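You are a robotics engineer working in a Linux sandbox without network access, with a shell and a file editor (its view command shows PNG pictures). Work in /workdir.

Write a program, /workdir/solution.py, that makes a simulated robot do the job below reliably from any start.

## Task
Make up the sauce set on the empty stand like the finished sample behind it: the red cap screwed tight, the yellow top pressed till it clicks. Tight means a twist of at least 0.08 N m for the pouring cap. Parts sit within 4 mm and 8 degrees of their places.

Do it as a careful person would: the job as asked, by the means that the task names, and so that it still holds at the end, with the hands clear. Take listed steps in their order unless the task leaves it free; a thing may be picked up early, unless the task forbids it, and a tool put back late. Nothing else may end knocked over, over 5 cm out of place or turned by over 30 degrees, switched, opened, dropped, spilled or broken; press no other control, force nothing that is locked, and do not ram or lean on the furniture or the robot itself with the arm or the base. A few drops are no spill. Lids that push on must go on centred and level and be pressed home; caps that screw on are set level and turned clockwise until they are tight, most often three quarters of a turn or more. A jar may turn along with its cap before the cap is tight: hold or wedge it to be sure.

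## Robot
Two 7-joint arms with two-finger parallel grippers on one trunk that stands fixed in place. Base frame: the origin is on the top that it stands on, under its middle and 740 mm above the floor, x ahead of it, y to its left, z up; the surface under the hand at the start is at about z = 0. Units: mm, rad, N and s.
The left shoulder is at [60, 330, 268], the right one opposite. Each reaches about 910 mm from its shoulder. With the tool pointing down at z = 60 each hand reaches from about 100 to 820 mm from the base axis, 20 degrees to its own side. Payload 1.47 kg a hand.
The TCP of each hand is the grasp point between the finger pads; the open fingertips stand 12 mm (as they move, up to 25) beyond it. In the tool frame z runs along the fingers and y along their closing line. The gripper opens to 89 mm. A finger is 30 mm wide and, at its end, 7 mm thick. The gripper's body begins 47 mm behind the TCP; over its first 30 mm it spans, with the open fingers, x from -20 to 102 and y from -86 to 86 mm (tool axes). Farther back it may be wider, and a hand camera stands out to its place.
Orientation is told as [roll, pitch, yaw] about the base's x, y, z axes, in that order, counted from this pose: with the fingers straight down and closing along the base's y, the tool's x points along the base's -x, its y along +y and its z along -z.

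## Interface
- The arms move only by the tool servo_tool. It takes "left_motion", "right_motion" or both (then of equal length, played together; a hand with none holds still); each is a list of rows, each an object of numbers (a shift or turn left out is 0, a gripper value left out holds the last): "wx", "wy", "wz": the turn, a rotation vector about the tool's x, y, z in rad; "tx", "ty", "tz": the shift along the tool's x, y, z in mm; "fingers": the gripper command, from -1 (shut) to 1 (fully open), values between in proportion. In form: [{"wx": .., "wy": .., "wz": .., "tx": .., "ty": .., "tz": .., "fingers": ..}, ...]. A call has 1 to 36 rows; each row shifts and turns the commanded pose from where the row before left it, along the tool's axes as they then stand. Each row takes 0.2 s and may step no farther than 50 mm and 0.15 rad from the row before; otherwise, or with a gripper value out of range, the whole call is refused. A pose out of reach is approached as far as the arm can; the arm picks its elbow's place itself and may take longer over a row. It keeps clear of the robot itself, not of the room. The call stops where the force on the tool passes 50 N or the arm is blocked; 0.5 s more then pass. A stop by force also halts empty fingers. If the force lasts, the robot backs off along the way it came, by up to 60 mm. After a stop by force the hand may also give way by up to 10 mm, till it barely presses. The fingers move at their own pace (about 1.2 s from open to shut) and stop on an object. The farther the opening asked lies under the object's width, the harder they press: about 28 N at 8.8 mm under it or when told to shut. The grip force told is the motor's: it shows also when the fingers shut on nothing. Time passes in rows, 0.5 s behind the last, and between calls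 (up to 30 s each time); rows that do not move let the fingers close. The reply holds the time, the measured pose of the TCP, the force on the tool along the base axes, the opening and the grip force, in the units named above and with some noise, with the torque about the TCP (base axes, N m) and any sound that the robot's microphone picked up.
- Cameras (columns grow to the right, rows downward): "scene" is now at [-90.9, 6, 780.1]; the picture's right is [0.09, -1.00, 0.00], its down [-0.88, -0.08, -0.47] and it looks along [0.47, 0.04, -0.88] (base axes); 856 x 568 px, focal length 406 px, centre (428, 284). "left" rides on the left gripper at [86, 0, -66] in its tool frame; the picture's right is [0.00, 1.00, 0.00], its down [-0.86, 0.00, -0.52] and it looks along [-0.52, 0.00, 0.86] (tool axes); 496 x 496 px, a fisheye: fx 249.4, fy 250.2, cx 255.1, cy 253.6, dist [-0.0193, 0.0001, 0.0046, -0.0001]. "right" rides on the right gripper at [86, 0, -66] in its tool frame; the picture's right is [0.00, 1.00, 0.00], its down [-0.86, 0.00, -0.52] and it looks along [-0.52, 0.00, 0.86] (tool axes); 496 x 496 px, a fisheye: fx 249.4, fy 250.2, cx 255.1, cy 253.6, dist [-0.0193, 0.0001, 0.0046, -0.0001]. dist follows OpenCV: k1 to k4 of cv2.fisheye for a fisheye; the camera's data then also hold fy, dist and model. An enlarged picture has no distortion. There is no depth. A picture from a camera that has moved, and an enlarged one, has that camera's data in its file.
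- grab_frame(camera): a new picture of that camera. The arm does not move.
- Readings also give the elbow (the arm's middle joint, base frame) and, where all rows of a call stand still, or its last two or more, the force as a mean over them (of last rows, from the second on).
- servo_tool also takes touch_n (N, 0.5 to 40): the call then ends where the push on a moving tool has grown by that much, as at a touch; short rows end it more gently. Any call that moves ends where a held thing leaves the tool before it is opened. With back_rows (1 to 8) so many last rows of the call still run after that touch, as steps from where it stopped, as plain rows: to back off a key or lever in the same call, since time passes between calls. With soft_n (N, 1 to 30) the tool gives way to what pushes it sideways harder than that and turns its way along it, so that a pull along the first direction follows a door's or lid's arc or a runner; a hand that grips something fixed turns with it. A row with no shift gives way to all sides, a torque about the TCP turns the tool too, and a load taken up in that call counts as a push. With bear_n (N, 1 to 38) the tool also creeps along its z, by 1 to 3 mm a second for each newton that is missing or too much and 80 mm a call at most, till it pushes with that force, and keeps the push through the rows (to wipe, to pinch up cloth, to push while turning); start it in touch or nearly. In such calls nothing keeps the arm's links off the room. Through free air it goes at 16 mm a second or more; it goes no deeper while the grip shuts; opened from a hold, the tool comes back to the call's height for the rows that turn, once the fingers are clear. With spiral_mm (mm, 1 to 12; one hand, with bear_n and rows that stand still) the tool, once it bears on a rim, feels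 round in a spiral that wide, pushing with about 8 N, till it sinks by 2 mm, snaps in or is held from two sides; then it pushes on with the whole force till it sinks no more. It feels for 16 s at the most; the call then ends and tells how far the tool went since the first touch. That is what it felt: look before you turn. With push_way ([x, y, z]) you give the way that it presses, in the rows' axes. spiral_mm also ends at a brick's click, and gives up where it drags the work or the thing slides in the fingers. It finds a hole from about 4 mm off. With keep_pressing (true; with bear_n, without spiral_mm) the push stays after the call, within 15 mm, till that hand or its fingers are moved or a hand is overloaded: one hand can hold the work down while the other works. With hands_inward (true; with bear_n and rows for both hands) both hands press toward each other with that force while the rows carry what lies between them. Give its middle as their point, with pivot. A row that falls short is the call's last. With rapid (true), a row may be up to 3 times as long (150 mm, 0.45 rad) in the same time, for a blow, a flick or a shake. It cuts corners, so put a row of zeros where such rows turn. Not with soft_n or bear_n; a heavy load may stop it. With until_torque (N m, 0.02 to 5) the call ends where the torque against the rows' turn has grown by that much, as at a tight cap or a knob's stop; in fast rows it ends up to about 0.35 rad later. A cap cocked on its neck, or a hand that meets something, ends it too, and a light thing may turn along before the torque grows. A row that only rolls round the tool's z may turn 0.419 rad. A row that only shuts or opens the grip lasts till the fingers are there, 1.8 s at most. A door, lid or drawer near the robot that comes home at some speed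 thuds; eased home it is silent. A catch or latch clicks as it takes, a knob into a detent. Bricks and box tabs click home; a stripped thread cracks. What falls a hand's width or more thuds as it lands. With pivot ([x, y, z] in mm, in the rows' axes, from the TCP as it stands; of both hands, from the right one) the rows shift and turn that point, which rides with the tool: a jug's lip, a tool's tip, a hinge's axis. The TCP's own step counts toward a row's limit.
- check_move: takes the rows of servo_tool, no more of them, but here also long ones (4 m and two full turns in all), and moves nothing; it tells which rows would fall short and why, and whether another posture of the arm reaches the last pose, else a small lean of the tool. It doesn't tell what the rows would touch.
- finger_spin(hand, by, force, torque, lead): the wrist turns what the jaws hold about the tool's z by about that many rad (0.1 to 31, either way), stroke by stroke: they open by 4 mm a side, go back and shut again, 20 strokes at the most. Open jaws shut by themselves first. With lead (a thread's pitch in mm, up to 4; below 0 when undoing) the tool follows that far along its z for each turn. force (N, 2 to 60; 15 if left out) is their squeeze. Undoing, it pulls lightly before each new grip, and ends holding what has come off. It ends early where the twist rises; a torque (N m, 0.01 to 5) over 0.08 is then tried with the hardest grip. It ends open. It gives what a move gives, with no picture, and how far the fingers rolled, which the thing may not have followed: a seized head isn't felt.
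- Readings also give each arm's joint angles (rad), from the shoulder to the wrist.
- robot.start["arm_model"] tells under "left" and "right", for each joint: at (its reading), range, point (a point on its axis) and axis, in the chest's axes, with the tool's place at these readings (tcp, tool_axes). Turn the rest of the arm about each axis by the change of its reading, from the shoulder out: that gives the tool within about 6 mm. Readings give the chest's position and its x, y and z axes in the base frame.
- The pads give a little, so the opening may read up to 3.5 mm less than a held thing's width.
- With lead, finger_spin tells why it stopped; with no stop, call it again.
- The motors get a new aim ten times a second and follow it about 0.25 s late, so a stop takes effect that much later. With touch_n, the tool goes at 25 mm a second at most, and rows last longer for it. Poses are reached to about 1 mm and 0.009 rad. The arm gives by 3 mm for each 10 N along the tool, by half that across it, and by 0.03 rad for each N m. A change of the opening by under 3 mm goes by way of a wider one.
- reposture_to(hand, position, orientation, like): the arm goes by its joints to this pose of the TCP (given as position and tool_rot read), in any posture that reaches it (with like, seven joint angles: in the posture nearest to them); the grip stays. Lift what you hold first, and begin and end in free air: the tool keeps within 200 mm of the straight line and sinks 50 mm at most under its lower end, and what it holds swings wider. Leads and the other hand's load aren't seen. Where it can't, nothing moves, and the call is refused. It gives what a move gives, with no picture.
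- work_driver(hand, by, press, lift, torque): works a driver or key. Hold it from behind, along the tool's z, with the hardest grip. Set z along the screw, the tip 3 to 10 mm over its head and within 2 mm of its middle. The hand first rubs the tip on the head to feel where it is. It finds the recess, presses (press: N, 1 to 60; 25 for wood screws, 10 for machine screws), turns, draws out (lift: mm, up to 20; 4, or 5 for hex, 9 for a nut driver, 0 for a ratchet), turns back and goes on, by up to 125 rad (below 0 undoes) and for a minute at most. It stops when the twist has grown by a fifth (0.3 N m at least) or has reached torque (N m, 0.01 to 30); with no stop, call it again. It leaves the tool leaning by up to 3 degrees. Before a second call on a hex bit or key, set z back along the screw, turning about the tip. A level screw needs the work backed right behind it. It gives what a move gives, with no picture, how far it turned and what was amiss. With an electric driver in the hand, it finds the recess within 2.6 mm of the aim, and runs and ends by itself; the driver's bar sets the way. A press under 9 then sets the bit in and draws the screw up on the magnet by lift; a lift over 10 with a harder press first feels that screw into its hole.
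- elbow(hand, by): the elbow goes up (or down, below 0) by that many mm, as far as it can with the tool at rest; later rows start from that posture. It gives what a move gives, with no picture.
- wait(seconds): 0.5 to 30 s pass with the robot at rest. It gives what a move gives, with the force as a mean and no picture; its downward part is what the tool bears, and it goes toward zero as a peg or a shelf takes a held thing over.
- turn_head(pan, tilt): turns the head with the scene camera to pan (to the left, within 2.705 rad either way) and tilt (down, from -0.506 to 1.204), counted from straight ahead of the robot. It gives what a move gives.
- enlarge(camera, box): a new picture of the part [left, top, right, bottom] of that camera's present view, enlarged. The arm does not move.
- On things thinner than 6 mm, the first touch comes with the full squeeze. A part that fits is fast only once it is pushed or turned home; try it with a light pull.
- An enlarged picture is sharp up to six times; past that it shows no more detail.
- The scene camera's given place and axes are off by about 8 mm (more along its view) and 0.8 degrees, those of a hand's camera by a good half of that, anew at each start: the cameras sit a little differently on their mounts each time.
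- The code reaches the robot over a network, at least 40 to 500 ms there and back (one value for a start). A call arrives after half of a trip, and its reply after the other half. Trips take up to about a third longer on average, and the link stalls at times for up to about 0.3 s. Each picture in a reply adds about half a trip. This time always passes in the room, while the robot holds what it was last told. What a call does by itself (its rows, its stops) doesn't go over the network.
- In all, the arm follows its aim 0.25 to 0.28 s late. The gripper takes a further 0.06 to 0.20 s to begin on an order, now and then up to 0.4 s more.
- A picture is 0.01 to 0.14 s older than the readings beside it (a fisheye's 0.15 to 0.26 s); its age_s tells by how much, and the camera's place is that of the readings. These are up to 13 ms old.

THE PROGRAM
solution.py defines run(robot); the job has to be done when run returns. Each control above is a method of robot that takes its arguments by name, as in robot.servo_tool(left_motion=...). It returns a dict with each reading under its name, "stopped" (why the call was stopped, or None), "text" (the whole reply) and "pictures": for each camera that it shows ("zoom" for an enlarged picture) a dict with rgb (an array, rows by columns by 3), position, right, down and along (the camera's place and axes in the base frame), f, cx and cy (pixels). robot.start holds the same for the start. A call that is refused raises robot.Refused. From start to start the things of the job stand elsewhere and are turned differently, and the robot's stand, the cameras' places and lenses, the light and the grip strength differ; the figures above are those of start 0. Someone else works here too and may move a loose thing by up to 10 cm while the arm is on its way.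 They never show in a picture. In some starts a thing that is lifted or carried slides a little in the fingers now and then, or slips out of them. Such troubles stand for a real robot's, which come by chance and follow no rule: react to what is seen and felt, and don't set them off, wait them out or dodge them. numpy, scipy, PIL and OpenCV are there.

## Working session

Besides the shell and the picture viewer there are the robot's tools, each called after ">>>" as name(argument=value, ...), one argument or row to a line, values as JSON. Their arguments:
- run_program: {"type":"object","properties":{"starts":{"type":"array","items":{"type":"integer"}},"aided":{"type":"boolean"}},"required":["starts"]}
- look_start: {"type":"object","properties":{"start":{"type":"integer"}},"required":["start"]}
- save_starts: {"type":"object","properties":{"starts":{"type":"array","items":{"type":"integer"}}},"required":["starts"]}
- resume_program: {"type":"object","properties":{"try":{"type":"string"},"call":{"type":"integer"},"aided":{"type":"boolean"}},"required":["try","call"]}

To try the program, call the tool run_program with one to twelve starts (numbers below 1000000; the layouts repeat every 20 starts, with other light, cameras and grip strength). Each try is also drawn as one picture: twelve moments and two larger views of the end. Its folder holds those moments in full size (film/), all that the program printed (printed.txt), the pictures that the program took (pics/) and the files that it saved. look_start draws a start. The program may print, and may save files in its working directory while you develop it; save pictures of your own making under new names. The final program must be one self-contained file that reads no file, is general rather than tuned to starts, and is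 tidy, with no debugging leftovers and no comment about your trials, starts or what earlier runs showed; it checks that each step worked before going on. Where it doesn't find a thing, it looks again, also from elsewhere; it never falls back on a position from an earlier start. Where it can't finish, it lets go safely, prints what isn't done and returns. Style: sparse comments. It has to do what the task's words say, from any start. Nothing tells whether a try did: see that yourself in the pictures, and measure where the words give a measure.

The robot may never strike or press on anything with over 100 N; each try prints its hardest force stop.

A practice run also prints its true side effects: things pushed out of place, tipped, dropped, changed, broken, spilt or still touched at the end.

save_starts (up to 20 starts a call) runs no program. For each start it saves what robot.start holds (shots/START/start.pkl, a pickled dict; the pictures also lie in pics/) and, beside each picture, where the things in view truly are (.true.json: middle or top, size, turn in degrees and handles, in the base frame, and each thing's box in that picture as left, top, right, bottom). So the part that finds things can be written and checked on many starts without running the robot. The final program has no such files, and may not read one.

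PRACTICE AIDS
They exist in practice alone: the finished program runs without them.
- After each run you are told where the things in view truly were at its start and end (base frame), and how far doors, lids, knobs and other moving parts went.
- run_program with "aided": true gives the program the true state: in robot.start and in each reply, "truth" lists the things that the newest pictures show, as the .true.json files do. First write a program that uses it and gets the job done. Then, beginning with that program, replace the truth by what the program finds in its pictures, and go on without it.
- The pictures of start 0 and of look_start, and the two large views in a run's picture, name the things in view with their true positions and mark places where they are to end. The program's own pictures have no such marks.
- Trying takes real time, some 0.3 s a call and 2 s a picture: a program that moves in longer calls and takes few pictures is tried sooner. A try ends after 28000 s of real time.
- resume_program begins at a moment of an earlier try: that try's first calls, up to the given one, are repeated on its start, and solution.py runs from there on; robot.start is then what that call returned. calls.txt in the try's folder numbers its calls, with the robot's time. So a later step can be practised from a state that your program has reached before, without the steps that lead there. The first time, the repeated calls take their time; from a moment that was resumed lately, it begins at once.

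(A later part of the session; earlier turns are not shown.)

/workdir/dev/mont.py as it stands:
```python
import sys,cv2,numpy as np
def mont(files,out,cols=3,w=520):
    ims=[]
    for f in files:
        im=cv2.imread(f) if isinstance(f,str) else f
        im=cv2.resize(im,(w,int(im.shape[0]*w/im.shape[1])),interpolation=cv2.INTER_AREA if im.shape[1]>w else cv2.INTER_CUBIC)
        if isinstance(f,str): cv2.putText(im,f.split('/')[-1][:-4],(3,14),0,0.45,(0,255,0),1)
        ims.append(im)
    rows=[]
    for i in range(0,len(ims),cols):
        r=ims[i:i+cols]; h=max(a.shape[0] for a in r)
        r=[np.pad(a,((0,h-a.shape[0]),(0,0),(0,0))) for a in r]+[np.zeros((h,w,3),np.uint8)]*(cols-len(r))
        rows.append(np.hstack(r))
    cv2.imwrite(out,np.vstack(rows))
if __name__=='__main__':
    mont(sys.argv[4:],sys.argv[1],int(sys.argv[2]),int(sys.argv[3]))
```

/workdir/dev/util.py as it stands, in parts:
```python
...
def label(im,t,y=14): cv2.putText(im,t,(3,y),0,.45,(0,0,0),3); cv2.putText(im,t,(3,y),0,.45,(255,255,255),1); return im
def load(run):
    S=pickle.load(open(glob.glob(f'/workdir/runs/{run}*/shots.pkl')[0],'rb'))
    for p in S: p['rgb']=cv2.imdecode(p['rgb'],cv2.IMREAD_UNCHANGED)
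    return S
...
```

>>> run_program(
  starts=[21,22,23,24,25,26,27,28,29,30],
  aided=true,
)

```text
start 21: the program ran to its end; ended at 66 s after 52 calls; force stops 0; side effects: none; picture: runs/017_start21/film.png
truly, at the start (base frame, mm): sauce stand middle [289.0, 34.0, 15.0], turned -104.0 degrees; sauce bottle middle [408.0, -193.0, 44.0], turned -84.0 degrees; spice tin middle [430.0, 351.0, 31.0], turned 158.0 degrees; mustard pot middle [196.0, -164.0, 23.0], turned 95.0 degrees; toothpick pot middle [457.0, 149.0, 33.0], turned -32.0 degrees; table number sign middle [271.0, 356.0, 66.0], turned -87.0 degrees; mustard pot lid middle [430.0, 27.0, 14.0], turned -66.0 degrees; pouring cap middle [279.0, 250.0, 17.0], turned -61.0 degrees; shaker top middle [292.0, -254.0, 7.0], turned 59.0 degrees; sample mustard pot lid middle [564.0, -20.0, 63.0], turned -90.0 degrees; sample pouring cap middle [564.0, 112.0, 101.0], turned -90.0 degrees; sample toothpick pot middle [564.0, -80.0, 43.0], turned -90.0 degrees; sample shaker top middle [564.0, 44.0, 69.0], turned 0.0 degrees; sample mustard pot middle [564.0, -20.0, 33.0], turned -90.0 degrees; sample table number sign middle [614.0, 20.0, 68.0], turned -90.0 degrees; sample sauce bottle middle [564.0, 112.0, 54.0], turned -90.0 degrees
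truly, at the end (base frame, mm): sauce stand middle [289.0, 34.0, 15.0], turned -104.0 degrees; sauce bottle middle [408.0, -193.0, 44.0], turned -84.0 degrees; spice tin middle [430.0, 351.0, 31.0], turned 158.0 degrees; mustard pot middle [196.0, -164.0, 23.0], turned 95.0 degrees; toothpick pot middle [457.0, 149.0, 33.0], turned -32.0 degrees; table number sign middle [271.0, 356.0, 66.0], turned -87.0 degrees; mustard pot lid middle [430.0, 27.0, 14.0], turned -66.0 degrees; pouring cap middle [279.0, 250.0, 17.0], turned -61.0 degrees; shaker top middle [292.0, -254.0, 7.0], turned 59.0 degrees; sign holder middle [271.0, 356.0, 12.0], turned -87.0 degrees
66.3

start 22: the program ran to its end; ended at 87 s after 52 calls; force stops 0; side effects: none; picture: runs/017_start22/film.png
truly, at the start (base frame, mm): sauce stand middle [295.0, -21.0, 15.0], turned -93.0 degrees; sauce bottle middle [202.0, -413.0, 44.0], turned 149.0 degrees; spice tin middle [422.0, 93.0, 31.0], turned -5.0 degrees; mustard pot middle [151.0, -128.0, 23.0], turned 119.0 degrees; toothpick pot middle [400.0, 14.0, 33.0], turned -11.0 degrees; table number sign middle [293.0, 282.0, 66.0], turned -93.0 degrees; mustard pot lid middle [329.0, -247.0, 14.0], turned -160.0 degrees; pouring cap middle [192.0, 195.0, 17.0], turned -161.0 degrees; shaker top middle [201.0, -257.0, 7.0], turned -92.0 degrees; sample card middle [580.0, -280.0, 35.0], turned -90.0 degrees; sample pouring cap middle [564.0, 62.0, 101.0], turned -90.0 degrees; sample shaker top middle [564.0, -6.0, 69.0], turned 0.0 degrees; sample toothpick pot middle [564.0, -130.0, 43.0], turned -90.0 degrees; sample sauce bottle middle [564.0, 62.0, 54.0], turned -90.0 degrees; sample spice tin middle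 [564.0, -6.0, 41.0], turned 0.0 degrees; sample mustard pot lid middle [564.0, -70.0, 63.0], turned -90.0 degrees
truly, at the end (base frame, mm): sauce stand middle [295.0, -21.0, 15.0], turned -93.0 degrees; sauce bottle middle [202.0, -413.0, 44.0], turned 149.0 degrees; spice tin middle [422.0, 93.0, 31.0], turned -5.0 degrees; mustard pot middle [151.0, -128.0, 23.0], turned 119.0 degrees; toothpick pot middle [400.0, 14.0, 33.0], turned -11.0 degrees; table number sign middle [293.0, 282.0, 66.0], turned -93.0 degrees; mustard pot lid middle [329.0, -247.0, 14.0], turned -160.0 degrees; pouring cap middle [192.0, 195.0, 17.0], turned -161.0 degrees; shaker top middle [201.0, -257.0, 7.0], turned -92.0 degrees; sign holder middle [293.0, 282.0, 12.0], turned -93.0 degrees
86.4

start 23: the program ran to its end; ended at 76 s after 52 calls; force stops 0; side effects: none; picture: runs/017_start23/film.png
truly, at the start (base frame, mm): sauce stand middle [301.0, -46.0, 15.0], turned -90.0 degrees; sauce bottle middle [168.0, -244.0, 44.0], turned 84.0 degrees; spice tin middle [132.0, 66.0, 31.0], turned 23.0 degrees; mustard pot middle [456.0, -111.0, 23.0], turned -95.0 degrees; toothpick pot middle [385.0, 19.0, 33.0], turned -168.0 degrees; table number sign middle [271.0, 279.0, 66.0], turned -93.0 degrees; mustard pot lid middle [441.0, 189.0, 14.0], turned -161.0 degrees; pouring cap middle [312.0, 127.0, 17.0], turned -136.0 degrees; shaker top middle [420.0, -229.0, 7.0], turned -53.0 degrees; sample pouring cap middle [564.0, 62.0, 101.0], turned -90.0 degrees; sample sauce bottle middle [564.0, 62.0, 54.0], turned -90.0 degrees; sign holder middle [271.0, 279.0, 12.0], turned -93.0 degrees; sample shaker top middle [564.0, -6.0, 69.0],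 turned 0.0 degrees; sample mustard pot lid middle [564.0, -70.0, 63.0], turned -90.0 degrees; sample spice tin middle [564.0, -6.0, 41.0], turned 0.0 degrees; sample toothpick pot middle [564.0, -130.0, 43.0], turned -90.0 degrees
truly, at the end (base frame, mm): sauce stand middle [301.0, -46.0, 15.0], turned -90.0 degrees; sauce bottle middle [168.0, -244.0, 44.0], turned 84.0 degrees; spice tin middle [132.0, 66.0, 31.0], turned 23.0 degrees; mustard pot middle [456.0, -111.0, 23.0], turned -95.0 degrees; toothpick pot middle [385.0, 19.0, 33.0], turned -168.0 degrees; table number sign middle [271.0, 279.0, 66.0], turned -93.0 degrees; mustard pot lid middle [441.0, 189.0, 14.0], turned -161.0 degrees; pouring cap middle [312.0, 127.0, 17.0], turned -136.0 degrees; shaker top middle [420.0, -229.0, 7.0], turned -53.0 degrees; sign holder middle [271.0, 279.0, 12.0], turned -93.0 degrees
76.0

start 24: the program ran to its end; ended at 66 s after 52 calls; force stops 0; side effects: none; picture: runs/017_start24/film.png
truly, at the start (base frame, mm): sauce stand middle [279.0, -58.0, 15.0], turned -87.0 degrees; sauce bottle middle [399.0, -140.0, 44.0], turned -52.0 degrees; spice tin middle [396.0, -20.0, 31.0], turned 126.0 degrees; mustard pot middle [217.0, -257.0, 23.0], turned 91.0 degrees; toothpick pot middle [396.0, 130.0, 33.0], turned 129.0 degrees; table number sign middle [228.0, 290.0, 66.0], turned -118.0 degrees; mustard pot lid middle [132.0, 30.0, 14.0], turned 101.0 degrees; pouring cap middle [376.0, 74.0, 17.0], turned -84.0 degrees; shaker top middle [311.0, -311.0, 7.0], turned 68.0 degrees; sample pouring cap middle [564.0, 62.0, 101.0], turned -90.0 degrees; sample sauce bottle middle [564.0, 62.0, 54.0], turned -90.0 degrees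; sample shaker top middle [564.0, -6.0, 69.0], turned 0.0 degrees; sample card middle [580.0, -280.0, 35.0], turned -90.0 degrees; sample toothpick pot middle [564.0, -130.0, 43.0], turned -90.0 degrees; sample mustard pot lid middle [564.0, -70.0, 63.0], turned -90.0 degrees; sample spice tin middle [564.0, -6.0, 41.0], turned 0.0 degrees
truly, at the end (base frame, mm): sauce stand middle [279.0, -58.0, 15.0], turned -87.0 degrees; sauce bottle middle [399.0, -140.0, 44.0], turned -52.0 degrees; spice tin middle [396.0, -20.0, 31.0], turned 126.0 degrees; mustard pot middle [217.0, -257.0, 23.0], turned 91.0 degrees; toothpick pot middle [396.0, 130.0, 33.0], turned 129.0 degrees; table number sign middle [228.0, 290.0, 66.0], turned -118.0 degrees; mustard pot lid middle [132.0, 30.0, 14.0], turned 101.0 degrees; pouring cap middle [376.0, 74.0, 17.0], turned -84.0 degrees; shaker top middle [311.0, -311.0, 7.0], turned 68.0 degrees; sign holder middle [228.0, 290.0, 12.0], turned -118.0 degrees
65.8

start 25: the program ran to its end; ended at 63 s after 52 calls; force stops 0; side effects: none; picture: runs/017_start25/film.png
truly, at the start (base frame, mm): sauce stand middle [300.0, -70.0, 15.0], turned 171.0 degrees; sauce bottle middle [72.0, -208.0, 44.0], turned 79.0 degrees; spice tin middle [206.0, 297.0, 31.0], turned -126.0 degrees; mustard pot middle [343.0, -283.0, 23.0], turned 106.0 degrees; toothpick pot middle [394.0, 61.0, 33.0], turned -68.0 degrees; table number sign middle [290.0, 209.0, 66.0], turned -77.0 degrees; mustard pot lid middle [296.0, 86.0, 14.0], turned 59.0 degrees; pouring cap middle [90.0, 25.0, 17.0], turned -52.0 degrees; shaker top middle [321.0, -202.0, 7.0], turned -157.0 degrees; sample pouring cap middle [514.0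, 62.0, 101.0], turned -90.0 degrees; sign holder middle [290.0, 209.0, 12.0], turned -77.0 degrees; sample sauce bottle middle [514.0, 62.0, 54.0], turned -90.0 degrees; sample mustard pot lid middle [514.0, -70.0, 63.0], turned -90.0 degrees; sample shaker top middle [514.0, -6.0, 69.0], turned 0.0 degrees; sample toothpick pot middle [514.0, -130.0, 43.0], turned -90.0 degrees; sample table number sign middle [564.0, -30.0, 68.0], turned -90.0 degrees
truly, at the end (base frame, mm): sauce stand middle [300.0, -70.0, 15.0], turned 171.0 degrees; sauce bottle middle [72.0, -208.0, 44.0], turned 79.0 degrees; spice tin middle [206.0, 297.0, 31.0], turned -126.0 degrees; mustard pot middle [343.0, -283.0, 23.0], turned 106.0 degrees; toothpick pot middle [394.0, 61.0, 33.0], turned -68.0 degrees; table number sign middle [290.0, 209.0, 66.0], turned -77.0 degrees; mustard pot lid middle [296.0, 86.0, 14.0], turned 59.0 degrees; pouring cap middle [90.0, 25.0, 17.0], turned -52.0 degrees; shaker top middle [321.0, -202.0, 7.0], turned -157.0 degrees
63.2

start 26: the program ran to its end; ended at 78 s after 52 calls; force stops 0; side effects: none; picture: runs/017_start26/film.png
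truly, at the start (base frame, mm): sauce stand middle [283.0, -21.0, 15.0], turned -93.0 degrees; sauce bottle middle [442.0, -112.0, 44.0], turned 137.0 degrees; spice tin middle [187.0, 342.0, 31.0], turned -136.0 degrees; mustard pot middle [113.0, -212.0, 23.0], turned 65.0 degrees; toothpick pot middle [434.0, 27.0, 33.0], turned 49.0 degrees; table number sign middle [394.0, 194.0, 66.0], turned -114.0 degrees; mustard pot lid middle [136.0, -131.0, 14.0], turned 98.0 degrees; pouring cap middle [307.0, 209.0, 17.0], turned -84.0 degrees; shaker top middle [399.0, -404.0, 7.0], turned -158.0 degrees; sample pouring cap middle [564.0, 62.0, 101.0], turned -90.0 degrees; sign holder middle [394.0, 194.0, 12.0], turned -114.0 degrees; sample shaker top middle [564.0, -6.0, 69.0], turned 0.0 degrees; sample sauce bottle middle [564.0, 62.0, 54.0], turned -90.0 degrees; sample spice tin middle [564.0, -6.0, 41.0], turned 0.0 degrees; sample mustard pot lid middle [564.0, -70.0, 63.0], turned -90.0 degrees; sample toothpick pot middle [564.0, -130.0, 43.0], turned -90.0 degrees
truly, at the end (base frame, mm): sauce stand middle [283.0, -21.0, 15.0], turned -93.0 degrees; sauce bottle middle [442.0, -112.0, 44.0], turned 137.0 degrees; spice tin middle [187.0, 342.0, 31.0], turned -136.0 degrees; mustard pot middle [113.0, -212.0, 23.0], turned 65.0 degrees; toothpick pot middle [434.0, 27.0, 33.0], turned 49.0 degrees; table number sign middle [394.0, 194.0, 66.0], turned -114.0 degrees; mustard pot lid middle [136.0, -131.0, 14.0], turned 98.0 degrees; pouring cap middle [307.0, 209.0, 17.0], turned -84.0 degrees; shaker top middle [399.0, -404.0, 7.0], turned -158.0 degrees
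78.1

start 27: the program ran to its end; ended at 83 s after 52 calls; force stops 0; side effects: none; picture: runs/017_start27/film.png
truly, at the start (base frame, mm): sauce stand middle [311.0, -2.0, 15.0], turned -90.0 degrees; sauce bottle middle [74.0, -111.0, 44.0], turned 108.0 degrees; spice tin middle [344.0, 287.0, 31.0], turned 108.0 degrees; mustard pot middle [420.0, -73.0, 23.0], turned 55.0 degrees; toothpick pot middle [473.0, 187.0, 33.0], turned -64.0 degrees; table number sign middle [247.0, 233.0, 66.0], turned -86.0 degrees; mustard pot lid middle [366.0, 184.0, 14.0], turned 26.0 degrees; pouring cap middle [203.0, 107.0, 17.0], turned -71.0 degrees; shaker top middle [274.0, -271.0, 7.0], turned 80.0 degrees; sample mustard pot lid middle [564.0, -70.0, 63.0], turned -90.0 degrees; sample toothpick pot middle [564.0, -130.0, 43.0], turned -90.0 degrees; sample shaker top middle [564.0, -6.0, 69.0], turned 0.0 degrees; sample mustard pot middle [564.0, -70.0, 33.0], turned -90.0 degrees; sample pouring cap middle [564.0, 62.0, 101.0], turned -90.0 degrees; sample table number sign middle [614.0, -30.0, 68.0], turned -90.0 degrees; sample spice tin middle [564.0, -6.0, 41.0], turned 0.0 degrees
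truly, at the end (base frame, mm): sauce stand middle [311.0, -2.0, 15.0], turned -90.0 degrees; sauce bottle middle [74.0, -111.0, 44.0], turned 108.0 degrees; spice tin middle [344.0, 287.0, 31.0], turned 108.0 degrees; mustard pot middle [420.0, -73.0, 23.0], turned 55.0 degrees; toothpick pot middle [473.0, 187.0, 33.0], turned -64.0 degrees; table number sign middle [247.0, 233.0, 66.0], turned -86.0 degrees; mustard pot lid middle [366.0, 184.0, 14.0], turned 26.0 degrees; pouring cap middle [203.0, 107.0, 17.0], turned -71.0 degrees; shaker top middle [274.0, -271.0, 7.0], turned 80.0 degrees
82.8

start 28: the program ran to its end; ended at 72 s after 52 calls; force stops 0; side effects: none; picture: runs/017_start28/film.png
truly, at the start (base frame, mm): sauce stand middle [262.0, 43.0, 15.0], turned -86.0 degrees; sauce bottle middle [366.0, -95.0, 44.0], turned -98.0 degrees; spice tin middle [467.0, 249.0, 31.0], turned 18.0 degrees; mustard pot middle [153.0, 146.0, 23.0], turned -97.0 degrees; toothpick pot middle [409.0, 28.0, 33.0], turned 176.0 degrees; table number sign middle [157.0, 405.0, 66.0], turned -53.0 degrees; mustard pot lid middle [287.0, 304.0, 14.0], turned 101.0 degrees; pouring cap middle [205.0, 233.0, 17.0], turned 142.0 degrees; shaker top middle [191.0, -143.0, 7.0], turned -120.0 degrees; sample mustard pot lid middle [514.0, 30.0, 63.0], turned -90.0 degrees; sample toothpick pot middle [514.0, -30.0, 43.0], turned -90.0 degrees; sample shaker top middle [514.0, 94.0, 69.0], turned 0.0 degrees; sample mustard pot middle [514.0, 30.0, 33.0], turned -90.0 degrees; sample pouring cap middle [514.0, 162.0, 101.0], turned -90.0 degrees; sample table number sign middle [564.0, 70.0, 68.0], turned -90.0 degrees; sample spice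 tin middle [514.0, 94.0, 41.0], turned 0.0 degrees
truly, at the end (base frame, mm): sauce stand middle [262.0, 43.0, 15.0], turned -86.0 degrees; sauce bottle middle [366.0, -95.0, 44.0], turned -98.0 degrees; spice tin middle [467.0, 249.0, 31.0], turned 18.0 degrees; mustard pot middle [153.0, 146.0, 23.0], turned -97.0 degrees; toothpick pot middle [409.0, 28.0, 33.0], turned 176.0 degrees; table number sign middle [157.0, 405.0, 66.0], turned -53.0 degrees; mustard pot lid middle [287.0, 304.0, 14.0], turned 101.0 degrees; pouring cap middle [205.0, 233.0, 17.0], turned 142.0 degrees; shaker top middle [191.0, -143.0, 7.0], turned -120.0 degrees; sign holder middle [157.0, 405.0, 12.0], turned -53.0 degrees; divider middle [40.0, -890.0, 36.0], turned -90.0 degrees
72.3

start 29: the program ran to its end; ended at 70 s after 52 calls; force stops 0; side effects: none; picture: runs/017_start29/film.png
truly, at the start (base frame, mm): sauce stand middle [298.0, -18.0, 15.0], turned -85.0 degrees; sauce bottle middle [472.0, -46.0, 44.0], turned 2.0 degrees; spice tin middle [263.0, 338.0, 31.0], turned -165.0 degrees; mustard pot middle [432.0, 59.0, 23.0], turned -8.0 degrees; toothpick pot middle [185.0, -400.0, 33.0], turned -111.0 degrees; table number sign middle [384.0, 262.0, 66.0], turned -92.0 degrees; mustard pot lid middle [430.0, 168.0, 14.0], turned 71.0 degrees; pouring cap middle [232.0, 168.0, 17.0], turned -118.0 degrees; shaker top middle [424.0, -137.0, 7.0], turned -157.0 degrees; sample pouring cap middle [564.0, 62.0, 101.0], turned -90.0 degrees; sign holder middle [384.0, 262.0, 12.0], turned -92.0 degrees; sample toothpick pot middle [564.0, -130.0, 43.0], turned -90.0 degrees; sample mustard pot lid middle [564.0, -70.0, 63.0],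 turned -90.0 degrees; sample sauce bottle middle [564.0, 62.0, 54.0], turned -90.0 degrees; sample card middle [580.0, -280.0, 35.0], turned -90.0 degrees; sample mustard pot middle [564.0, -70.0, 33.0], turned -90.0 degrees
truly, at the end (base frame, mm): sauce stand middle [298.0, -18.0, 15.0], turned -85.0 degrees; sauce bottle middle [472.0, -46.0, 44.0], turned 2.0 degrees; spice tin middle [263.0, 338.0, 31.0], turned -165.0 degrees; mustard pot middle [432.0, 59.0, 23.0], turned -8.0 degrees; toothpick pot middle [185.0, -400.0, 33.0], turned -111.0 degrees; table number sign middle [384.0, 262.0, 66.0], turned -92.0 degrees; mustard pot lid middle [430.0, 168.0, 14.0], turned 71.0 degrees; pouring cap middle [232.0, 168.0, 17.0], turned -118.0 degrees; shaker top middle [424.0, -137.0, 7.0], turned -157.0 degrees
70.3

start 30: the program ran to its end; ended at 81 s after 52 calls; force stops 0; side effects: none; picture: runs/017_start30/film.png
truly, at the start (base frame, mm): sauce stand middle [318.0, 39.0, 15.0], turned -101.0 degrees; sauce bottle middle [168.0, 56.0, 44.0], turned 162.0 degrees; spice tin middle [407.0, 222.0, 31.0], turned 74.0 degrees; mustard pot middle [107.0, -211.0, 23.0], turned 79.0 degrees; toothpick pot middle [379.0, -210.0, 33.0], turned -79.0 degrees; table number sign middle [317.0, 308.0, 66.0], turned -124.0 degrees; mustard pot lid middle [175.0, 140.0, 14.0], turned 143.0 degrees; pouring cap middle [204.0, 209.0, 17.0], turned -71.0 degrees; shaker top middle [382.0, -272.0, 7.0], turned -11.0 degrees; sample pouring cap middle [564.0, 112.0, 101.0], turned -90.0 degrees; sample shaker top middle [564.0, 44.0, 69.0], turned 0.0 degrees; sample sauce bottle middle [564.0, 112.0, 54.0], turned -90.0 degrees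; sample card middle [580.0, -230.0, 35.0], turned -90.0 degrees; sample toothpick pot middle [564.0, -80.0, 43.0], turned -90.0 degrees; sign holder middle [317.0, 308.0, 12.0], turned -124.0 degrees; sample spice tin middle [564.0, 44.0, 41.0], turned 0.0 degrees
truly, at the end (base frame, mm): sauce stand middle [318.0, 39.0, 15.0], turned -101.0 degrees; sauce bottle middle [168.0, 56.0, 44.0], turned 162.0 degrees; spice tin middle [407.0, 222.0, 31.0], turned 74.0 degrees; mustard pot middle [107.0, -211.0, 23.0], turned 79.0 degrees; toothpick pot middle [379.0, -210.0, 33.0], turned -79.0 degrees; table number sign middle [317.0, 308.0, 66.0], turned -124.0 degrees; mustard pot lid middle [175.0, 140.0, 14.0], turned 143.0 degrees; pouring cap middle [204.0, 209.0, 17.0], turned -71.0 degrees; shaker top middle [382.0, -272.0, 7.0], turned -11.0 degrees; sign holder middle [317.0, 308.0, 12.0], turned -124.0 degrees
80.5
```

>>> run_program(
  starts=[31,32,33,34,35,36,37,38,39,40],
  aided=true,
)

```text
start 31: the program ran to its end; ended at 79 s after 52 calls; force stops 0; side effects: none; picture: runs/018_start31/film.png
truly, at the start (base frame, mm): sauce stand middle [302.0, -30.0, 15.0], turned -91.0 degrees; sauce bottle middle [106.0, -75.0, 44.0], turned -164.0 degrees; spice tin middle [269.0, 216.0, 31.0], turned 174.0 degrees; mustard pot middle [112.0, -160.0, 23.0], turned -102.0 degrees; toothpick pot middle [387.0, -152.0, 33.0], turned 103.0 degrees; table number sign middle [388.0, 232.0, 66.0], turned -71.0 degrees; mustard pot lid middle [415.0, 86.0, 14.0], turned -32.0 degrees; pouring cap middle [169.0, 71.0, 17.0], turned 20.0 degrees; shaker top middle [208.0, -123.0, 7.0], turned -3.0 degrees; sign holder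 middle [388.0, 232.0, 12.0], turned -71.0 degrees; sample pouring cap middle [564.0, 62.0, 101.0], turned -90.0 degrees; sample sauce bottle middle [564.0, 62.0, 54.0], turned -90.0 degrees; sample shaker top middle [564.0, -6.0, 69.0], turned 0.0 degrees; sample mustard pot lid middle [564.0, -70.0, 63.0], turned -90.0 degrees; sample spice tin middle [564.0, -6.0, 41.0], turned 0.0 degrees; sample toothpick pot middle [564.0, -130.0, 43.0], turned -90.0 degrees
truly, at the end (base frame, mm): sauce stand middle [302.0, -30.0, 15.0], turned -91.0 degrees; sauce bottle middle [106.0, -75.0, 44.0], turned -164.0 degrees; spice tin middle [269.0, 216.0, 31.0], turned 174.0 degrees; mustard pot middle [112.0, -160.0, 23.0], turned -102.0 degrees; toothpick pot middle [387.0, -152.0, 33.0], turned 103.0 degrees; table number sign middle [388.0, 232.0, 66.0], turned -71.0 degrees; mustard pot lid middle [415.0, 86.0, 14.0], turned -32.0 degrees; pouring cap middle [169.0, 71.0, 17.0], turned 20.0 degrees; shaker top middle [208.0, -123.0, 7.0], turned -3.0 degrees
79.3

start 32: the program ran to its end; ended at 68 s after 52 calls; force stops 0; side effects: none; picture: runs/018_start32/film.png
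truly, at the start (base frame, mm): sauce stand middle [354.0, -31.0, 15.0], turned -83.0 degrees; sauce bottle middle [175.0, -237.0, 44.0], turned -13.0 degrees; spice tin middle [129.0, -20.0, 31.0], turned -102.0 degrees; mustard pot middle [361.0, -234.0, 23.0], turned 129.0 degrees; toothpick pot middle [430.0, 170.0, 33.0], turned 63.0 degrees; table number sign middle [300.0, 280.0, 66.0], turned -121.0 degrees; mustard pot lid middle [176.0, 248.0, 14.0], turned -175.0 degrees; pouring cap middle [186.0, 111.0, 17.0], turned -92.0 degrees; shaker top middle [248.0, -323.0, 7.0], turned -138.0 degrees; sample pouring cap middle [564.0, 62.0, 101.0], turned -90.0 degrees; sample sauce bottle middle [564.0, 62.0, 54.0], turned -90.0 degrees; sample shaker top middle [564.0, -6.0, 69.0], turned 0.0 degrees; sample spice tin middle [564.0, -6.0, 41.0], turned 0.0 degrees; sample table number sign middle [614.0, -30.0, 68.0], turned -90.0 degrees; sample toothpick pot middle [564.0, -130.0, 43.0], turned -90.0 degrees; sample mustard pot lid middle [564.0, -70.0, 63.0], turned -90.0 degrees
truly, at the end (base frame, mm): sauce stand middle [354.0, -31.0, 15.0], turned -83.0 degrees; sauce bottle middle [175.0, -237.0, 44.0], turned -13.0 degrees; spice tin middle [129.0, -20.0, 31.0], turned -102.0 degrees; mustard pot middle [361.0, -234.0, 23.0], turned 129.0 degrees; toothpick pot middle [430.0, 170.0, 33.0], turned 63.0 degrees; table number sign middle [300.0, 280.0, 66.0], turned -121.0 degrees; mustard pot lid middle [176.0, 248.0, 14.0], turned -175.0 degrees; pouring cap middle [186.0, 111.0, 17.0], turned -92.0 degrees; shaker top middle [248.0, -323.0, 7.0], turned -138.0 degrees; sign holder middle [300.0, 280.0, 12.0], turned -121.0 degrees
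67.9

start 33: the program ran to its end; ended at 69 s after 52 calls; force stops 0; side effects: none; picture: runs/018_start33/film.png
truly, at the start (base frame, mm): sauce stand middle [300.0, -30.0, 15.0], turned -90.0 degrees; sauce bottle middle [428.0, -308.0, 44.0], turned 39.0 degrees; spice tin middle [170.0, -93.0, 31.0], turned -55.0 degrees; mustard pot middle [285.0, -216.0, 23.0], turned 40.0 degrees; toothpick pot middle [348.0, -254.0, 33.0], turned -13.0 degrees; table number sign middle [290.0, 272.0, 66.0], turned -89.0 degrees; mustard pot lid middle [517.0, 180.0, 14.0], turned 55.0 degrees; pouring cap middle [145.0, 101.0, 17.0], turned 85.0 degrees; shaker top middle [238.0, -385.0, 7.0], turned 175.0 degrees; sample pouring cap middle [564.0, 62.0, 101.0], turned -90.0 degrees; sample shaker top middle [564.0, -6.0, 69.0], turned 0.0 degrees; sample sauce bottle middle [564.0, 62.0, 54.0], turned -90.0 degrees; sample spice tin middle [564.0, -6.0, 41.0], turned 0.0 degrees; sample mustard pot lid middle [564.0, -70.0, 63.0], turned -90.0 degrees; sample table number sign middle [614.0, -30.0, 68.0], turned -90.0 degrees; sample mustard pot middle [564.0, -70.0, 33.0], turned -90.0 degrees
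truly, at the end (base frame, mm): sauce stand middle [300.0, -30.0, 15.0], turned -90.0 degrees; sauce bottle middle [428.0, -308.0, 44.0], turned 39.0 degrees; spice tin middle [170.0, -93.0, 31.0], turned -55.0 degrees; mustard pot middle [285.0, -216.0, 23.0], turned 40.0 degrees; toothpick pot middle [348.0, -254.0, 33.0], turned -13.0 degrees; table number sign middle [290.0, 272.0, 66.0], turned -89.0 degrees; mustard pot lid middle [517.0, 180.0, 14.0], turned 55.0 degrees; pouring cap middle [145.0, 101.0, 17.0], turned 85.0 degrees; shaker top middle [238.0, -385.0, 7.0], turned 175.0 degrees
69.0

start 34: the program ran to its end; ended at 70 s after 52 calls; force stops 0; side effects: none; picture: runs/018_start34/film.png
truly, at the start (base frame, mm): sauce stand middle [289.0, 65.0, 15.0], turned -91.0 degrees; sauce bottle middle [265.0, -176.0, 44.0], turned -22.0 degrees; spice tin middle [137.0, 204.0, 31.0], turned -148.0 degrees; mustard pot middle [412.0, 3.0, 23.0], turned -170.0 degrees; toothpick pot middle [477.0, -85.0, 33.0], turned -161.0 degrees; table number sign middle [351.0, 367.0, 66.0], turned -127.0 degrees; mustard pot lid middle [161.0, 68.0, 14.0], turned 148.0 degrees; pouring cap middle [356.0, 249.0, 17.0], turned 52.0 degrees; shaker top middle [251.0, -269.0, 7.0], turned 4.0 degrees; sample pouring cap middle [564.0, 162.0, 101.0], turned -90.0 degrees; sample card middle [580.0, -180.0, 35.0], turned -90.0 degrees; sample toothpick pot middle [564.0, -30.0, 43.0], turned -90.0 degrees; sample mustard pot lid middle [564.0, 30.0, 63.0], turned -90.0 degrees; sample shaker top middle [564.0, 94.0, 69.0], turned 0.0 degrees; sample sauce bottle middle [564.0, 162.0, 54.0], turned -90.0 degrees; sample mustard pot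 middle [564.0, 30.0, 33.0], turned -90.0 degrees
truly, at the end (base frame, mm): sauce stand middle [289.0, 65.0, 15.0], turned -91.0 degrees; sauce bottle middle [265.0, -176.0, 44.0], turned -22.0 degrees; spice tin middle [137.0, 204.0, 31.0], turned -148.0 degrees; mustard pot middle [412.0, 3.0, 23.0], turned -170.0 degrees; toothpick pot middle [477.0, -85.0, 33.0], turned -161.0 degrees; table number sign middle [351.0, 367.0, 66.0], turned -127.0 degrees; mustard pot lid middle [161.0, 68.0, 14.0], turned 148.0 degrees; pouring cap middle [356.0, 249.0, 17.0], turned 52.0 degrees; shaker top middle [251.0, -269.0, 7.0], turned 4.0 degrees; sign holder middle [351.0, 367.0, 12.0], turned -127.0 degrees; divider middle [90.0, -890.0, 36.0], turned -90.0 degrees; divider holder middle [90.0, -890.0, 11.0], turned -90.0 degrees
69.7

start 35: the program ran to its end; ended at 71 s after 52 calls; force stops 0; side effects: none; picture: runs/018_start35/film.png
truly, at the start (base frame, mm): sauce stand middle [308.0, -91.0, 15.0], turned -91.0 degrees; sauce bottle middle [200.0, -24.0, 44.0], turned 158.0 degrees; spice tin middle [293.0, 200.0, 31.0], turned 145.0 degrees; mustard pot middle [482.0, -223.0, 23.0], turned -166.0 degrees; toothpick pot middle [475.0, 47.0, 33.0], turned 82.0 degrees; table number sign middle [400.0, 117.0, 66.0], turned -65.0 degrees; mustard pot lid middle [405.0, -86.0, 14.0], turned -3.0 degrees; pouring cap middle [180.0, 55.0, 17.0], turned 13.0 degrees; shaker top middle [216.0, -201.0, 7.0], turned 94.0 degrees; sample mustard pot lid middle [564.0, -120.0, 63.0], turned -90.0 degrees; sample toothpick pot middle [564.0, -180.0, 43.0], turned -90.0 degrees; sample shaker top middle [564.0, -56.0, 69.0], turned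 0.0 degrees; sample mustard pot middle [564.0, -120.0, 33.0], turned -90.0 degrees; sample pouring cap middle [564.0, 12.0, 101.0], turned -90.0 degrees; sample table number sign middle [614.0, -80.0, 68.0], turned -90.0 degrees; sample spice tin middle [564.0, -56.0, 41.0], turned 0.0 degrees
truly, at the end (base frame, mm): sauce stand middle [308.0, -91.0, 15.0], turned -91.0 degrees; sauce bottle middle [200.0, -24.0, 44.0], turned 158.0 degrees; spice tin middle [293.0, 200.0, 31.0], turned 145.0 degrees; mustard pot middle [482.0, -223.0, 23.0], turned -166.0 degrees; toothpick pot middle [475.0, 47.0, 33.0], turned 82.0 degrees; table number sign middle [400.0, 117.0, 66.0], turned -65.0 degrees; mustard pot lid middle [405.0, -86.0, 14.0], turned -3.0 degrees; pouring cap middle [180.0, 55.0, 17.0], turned 13.0 degrees; shaker top middle [216.0, -201.0, 7.0], turned 94.0 degrees
70.5

start 36: the program ran to its end; ended at 71 s after 52 calls; force stops 0; side effects: none; picture: runs/018_start36/film.png
truly, at the start (base frame, mm): sauce stand middle [286.0, 48.0, 15.0], turned -100.0 degrees; sauce bottle middle [482.0, -89.0, 44.0], turned 11.0 degrees; spice tin middle [424.0, 108.0, 31.0], turned 154.0 degrees; mustard pot middle [400.0, 29.0, 23.0], turned -8.0 degrees; toothpick pot middle [91.0, -14.0, 33.0], turned -32.0 degrees; table number sign middle [299.0, 383.0, 66.0], turned -92.0 degrees; mustard pot lid middle [424.0, 425.0, 14.0], turned -14.0 degrees; pouring cap middle [288.0, 269.0, 17.0], turned 98.0 degrees; shaker top middle [317.0, -143.0, 7.0], turned -128.0 degrees; sample toothpick pot middle [564.0, -30.0, 43.0], turned -90.0 degrees; sample mustard pot lid middle [564.0, 30.0, 63.0], turned -90.0 degrees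; sample mustard pot middle [564.0, 30.0, 33.0], turned -90.0 degrees; sample shaker top middle [564.0, 94.0, 69.0], turned 0.0 degrees; sample card middle [580.0, -180.0, 35.0], turned -90.0 degrees; sample pouring cap middle [564.0, 162.0, 101.0], turned -90.0 degrees; sample table number sign middle [614.0, 70.0, 68.0], turned -90.0 degrees
truly, at the end (base frame, mm): sauce stand middle [286.0, 48.0, 15.0], turned -100.0 degrees; sauce bottle middle [482.0, -89.0, 44.0], turned 11.0 degrees; spice tin middle [424.0, 108.0, 31.0], turned 154.0 degrees; mustard pot middle [400.0, 29.0, 23.0], turned -8.0 degrees; toothpick pot middle [91.0, -14.0, 33.0], turned -32.0 degrees; table number sign middle [299.0, 383.0, 66.0], turned -92.0 degrees; mustard pot lid middle [424.0, 425.0, 14.0], turned -14.0 degrees; pouring cap middle [288.0, 269.0, 17.0], turned 98.0 degrees; shaker top middle [317.0, -143.0, 7.0], turned -128.0 degrees; sign holder middle [299.0, 383.0, 12.0], turned -92.0 degrees; divider middle [90.0, -890.0, 36.0], turned -90.0 degrees; divider holder middle [90.0, -890.0, 11.0], turned -90.0 degrees
71.1

start 37: the program ran to its end; ended at 70 s after 52 calls; force stops 0; side effects: none; picture: runs/018_start37/film.png
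truly, at the start (base frame, mm): sauce stand middle [292.0, 40.0, 15.0], turned -87.0 degrees; sauce bottle middle [133.0, -128.0, 44.0], turned -73.0 degrees; spice tin middle [148.0, 214.0, 31.0], turned -176.0 degrees; mustard pot middle [483.0, 43.0, 23.0], turned -77.0 degrees; toothpick pot middle [402.0, -93.0, 33.0], turned -92.0 degrees; table number sign middle [334.0, 415.0, 66.0], turned -79.0 degrees; mustard pot lid middle [421.0, 137.0, 14.0], turned -61.0 degrees; pouring cap middle [269.0, 287.0, 17.0], turned 11.0 degrees; shaker top middle [207.0, -178.0, 7.0], turned 169.0 degrees; sample pouring cap middle [564.0, 162.0, 101.0], turned -90.0 degrees; sample sauce bottle middle [564.0, 162.0, 54.0], turned -90.0 degrees; sample shaker top middle [564.0, 94.0, 69.0], turned 0.0 degrees; sample spice tin middle [564.0, 94.0, 41.0], turned 0.0 degrees; sign holder middle [334.0, 415.0, 12.0], turned -79.0 degrees; sample mustard pot lid middle [564.0, 30.0, 63.0], turned -90.0 degrees; sample table number sign middle [614.0, 70.0, 68.0], turned -90.0 degrees
truly, at the end (base frame, mm): sauce stand middle [292.0, 40.0, 15.0], turned -87.0 degrees; sauce bottle middle [133.0, -128.0, 44.0], turned -73.0 degrees; spice tin middle [148.0, 214.0, 31.0], turned -176.0 degrees; mustard pot middle [483.0, 43.0, 23.0], turned -77.0 degrees; toothpick pot middle [402.0, -93.0, 33.0], turned -92.0 degrees; table number sign middle [334.0, 415.0, 66.0], turned -79.0 degrees; mustard pot lid middle [421.0, 137.0, 14.0], turned -61.0 degrees; pouring cap middle [269.0, 287.0, 17.0], turned 11.0 degrees; shaker top middle [207.0, -178.0, 7.0], turned 169.0 degrees; sign holder middle [334.0, 415.0, 12.0], turned -79.0 degrees; divider middle [90.0, -890.0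, 36.0], turned -90.0 degrees; divider holder middle [90.0, -890.0, 11.0], turned -90.0 degrees
70.4

start 38: the program ran to its end; ended at 78 s after 52 calls; force stops 0; side effects: none; picture: runs/018_start38/film.png
truly, at the start (base frame, mm): sauce stand middle [267.0, -12.0, 15.0], turned -91.0 degrees; sauce bottle middle [125.0, -157.0, 44.0], turned -87.0 degrees; spice tin middle [105.0, 80.0, 31.0], turned 50.0 degrees; mustard pot middle [300.0, -198.0, 23.0], turned 54.0 degrees; toothpick pot middle [88.0, -39.0, 33.0], turned 23.0 degrees; table number sign middle [287.0, 346.0, 66.0], turned -76.0 degrees; mustard pot lid middle [324.0, 184.0, 14.0], turned -161.0 degrees; pouring cap middle [130.0, 173.0, 17.0], turned -63.0 degrees; shaker top middle [406.0, -199.0, 7.0], turned -102.0 degrees; sample card middle [530.0, -230.0, 35.0], turned -90.0 degrees; sample toothpick pot middle [514.0, -80.0, 43.0], turned -90.0 degrees; sample mustard pot lid middle [514.0, -20.0, 63.0], turned -90.0 degrees; sample pouring cap middle [514.0, 112.0, 101.0], turned -90.0 degrees; sample mustard pot middle [514.0, -20.0, 33.0], turned -90.0 degrees; sample shaker top middle [514.0, 44.0, 69.0], turned 0.0 degrees; sample table number sign middle [564.0, 20.0, 68.0], turned -90.0 degrees
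truly, at the end (base frame, mm): sauce stand middle [267.0, -12.0, 15.0], turned -91.0 degrees; sauce bottle middle [125.0, -157.0, 44.0], turned -87.0 degrees; spice tin middle [105.0, 80.0, 31.0], turned 50.0 degrees; mustard pot middle [300.0, -198.0, 23.0], turned 54.0 degrees; toothpick pot middle [88.0, -39.0, 33.0], turned 23.0 degrees; table number sign middle [287.0, 346.0, 66.0], turned -76.0 degrees; mustard pot lid middle [324.0, 184.0, 14.0], turned -161.0 degrees; pouring cap middle [130.0, 173.0, 17.0], turned -63.0 degrees; shaker top middle [406.0, -199.0, 7.0], turned -102.0 degrees; sign holder middle [287.0, 346.0, 12.0], turned -76.0 degrees
78.1

start 39: the program ran to its end; ended at 74 s after 52 calls; force stops 0; side effects: none; picture: runs/018_start39/film.png
truly, at the start (base frame, mm): sauce stand middle [279.0, -71.0, 15.0], turned -89.0 degrees; sauce bottle middle [430.0, -154.0, 44.0], turned 149.0 degrees; spice tin middle [174.0, -42.0, 31.0], turned -160.0 degrees; mustard pot middle [323.0, -265.0, 23.0], turned 165.0 degrees; toothpick pot middle [421.0, 56.0, 33.0], turned 47.0 degrees; table number sign middle [307.0, 257.0, 66.0], turned -93.0 degrees; mustard pot lid middle [197.0, 163.0, 14.0], turned -17.0 degrees; pouring cap middle [265.0, 170.0, 17.0], turned 119.0 degrees; shaker top middle [186.0, -224.0, 7.0], turned -108.0 degrees; sample toothpick pot middle [564.0, -130.0, 43.0], turned -90.0 degrees; sample mustard pot lid middle [564.0, -70.0, 63.0], turned -90.0 degrees; sample card middle [580.0, -280.0, 35.0], turned -90.0 degrees; sample mustard pot middle [564.0, -70.0, 33.0], turned -90.0 degrees; sample shaker top middle [564.0, -6.0, 69.0], turned 0.0 degrees; sample pouring cap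 middle [564.0, 62.0, 101.0], turned -90.0 degrees; sample table number sign middle [614.0, -30.0, 68.0], turned -90.0 degrees
truly, at the end (base frame, mm): sauce stand middle [279.0, -71.0, 15.0], turned -89.0 degrees; sauce bottle middle [430.0, -154.0, 44.0], turned 149.0 degrees; spice tin middle [174.0, -42.0, 31.0], turned -160.0 degrees; mustard pot middle [323.0, -265.0, 23.0], turned 165.0 degrees; toothpick pot middle [421.0, 56.0, 33.0], turned 47.0 degrees; table number sign middle [307.0, 257.0, 66.0], turned -93.0 degrees; mustard pot lid middle [197.0, 163.0, 14.0], turned -17.0 degrees; pouring cap middle [265.0, 170.0, 17.0], turned 119.0 degrees; shaker top middle [186.0, -224.0, 7.0], turned -108.0 degrees
74.4

start 40: the program ran to its end; ended at 67 s after 52 calls; force stops 0; side effects: none; picture: runs/018_start40/film.png
truly, at the start (base frame, mm): sauce stand middle [340.0, 87.0, 15.0], turned -84.0 degrees; sauce bottle middle [260.0, -216.0, 44.0], turned 34.0 degrees; spice tin middle [353.0, 323.0, 31.0], turned 80.0 degrees; mustard pot middle [434.0, -171.0, 23.0], turned -32.0 degrees; toothpick pot middle [469.0, 266.0, 33.0], turned -18.0 degrees; table number sign middle [261.0, 344.0, 66.0], turned -68.0 degrees; mustard pot lid middle [476.0, 98.0, 14.0], turned -76.0 degrees; pouring cap middle [213.0, 164.0, 17.0], turned -40.0 degrees; shaker top middle [178.0, -215.0, 7.0], turned 169.0 degrees; sample mustard pot lid middle [564.0, 30.0, 63.0], turned -90.0 degrees; sample shaker top middle [564.0, 94.0, 69.0], turned 0.0 degrees; sample toothpick pot middle [564.0, -30.0, 43.0], turned -90.0 degrees; sample pouring cap middle [564.0, 162.0, 101.0], turned -90.0 degrees; sample table number sign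 middle [614.0, 70.0, 68.0], turned -90.0 degrees; sample mustard pot middle [564.0, 30.0, 33.0], turned -90.0 degrees; sample spice tin middle [564.0, 94.0, 41.0], turned 0.0 degrees
truly, at the end (base frame, mm): sauce stand middle [340.0, 87.0, 15.0], turned -84.0 degrees; sauce bottle middle [260.0, -216.0, 44.0], turned 34.0 degrees; spice tin middle [353.0, 323.0, 31.0], turned 80.0 degrees; mustard pot middle [434.0, -171.0, 23.0], turned -32.0 degrees; toothpick pot middle [469.0, 266.0, 33.0], turned -18.0 degrees; table number sign middle [261.0, 344.0, 66.0], turned -68.0 degrees; mustard pot lid middle [476.0, 98.0, 14.0], turned -76.0 degrees; pouring cap middle [213.0, 164.0, 17.0], turned -40.0 degrees; shaker top middle [178.0, -215.0, 7.0], turned 169.0 degrees; sign holder middle [261.0, 344.0, 12.0], turned -68.0 degrees; divider middle [90.0, -890.0, 36.0], turned -90.0 degrees; divider holder middle [90.0, -890.0, 11.0], turned -90.0 degrees
66.6
```

```bash
cd /workdir && cat > dev/t6.py <<'E'
from util import *
ims=[]
for r in sorted(glob.glob('runs/01[78]_*')):
    S=load(r[5:]); ims+= [label(S[3]['rgb'][:,:,::-1].copy(),r[5:])]
mont(ims,'dev/m.png',4,500)
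S=load('017_start22')
mont([label(p['rgb'][:,:,::-1].copy(),p['hand']+' '+p['tag']) for p in S if p['box'] is None or p['hand']=='scene'],'dev/m2.png',5,400)
E
python3 dev/t6.py
```

```text
(no output)
```

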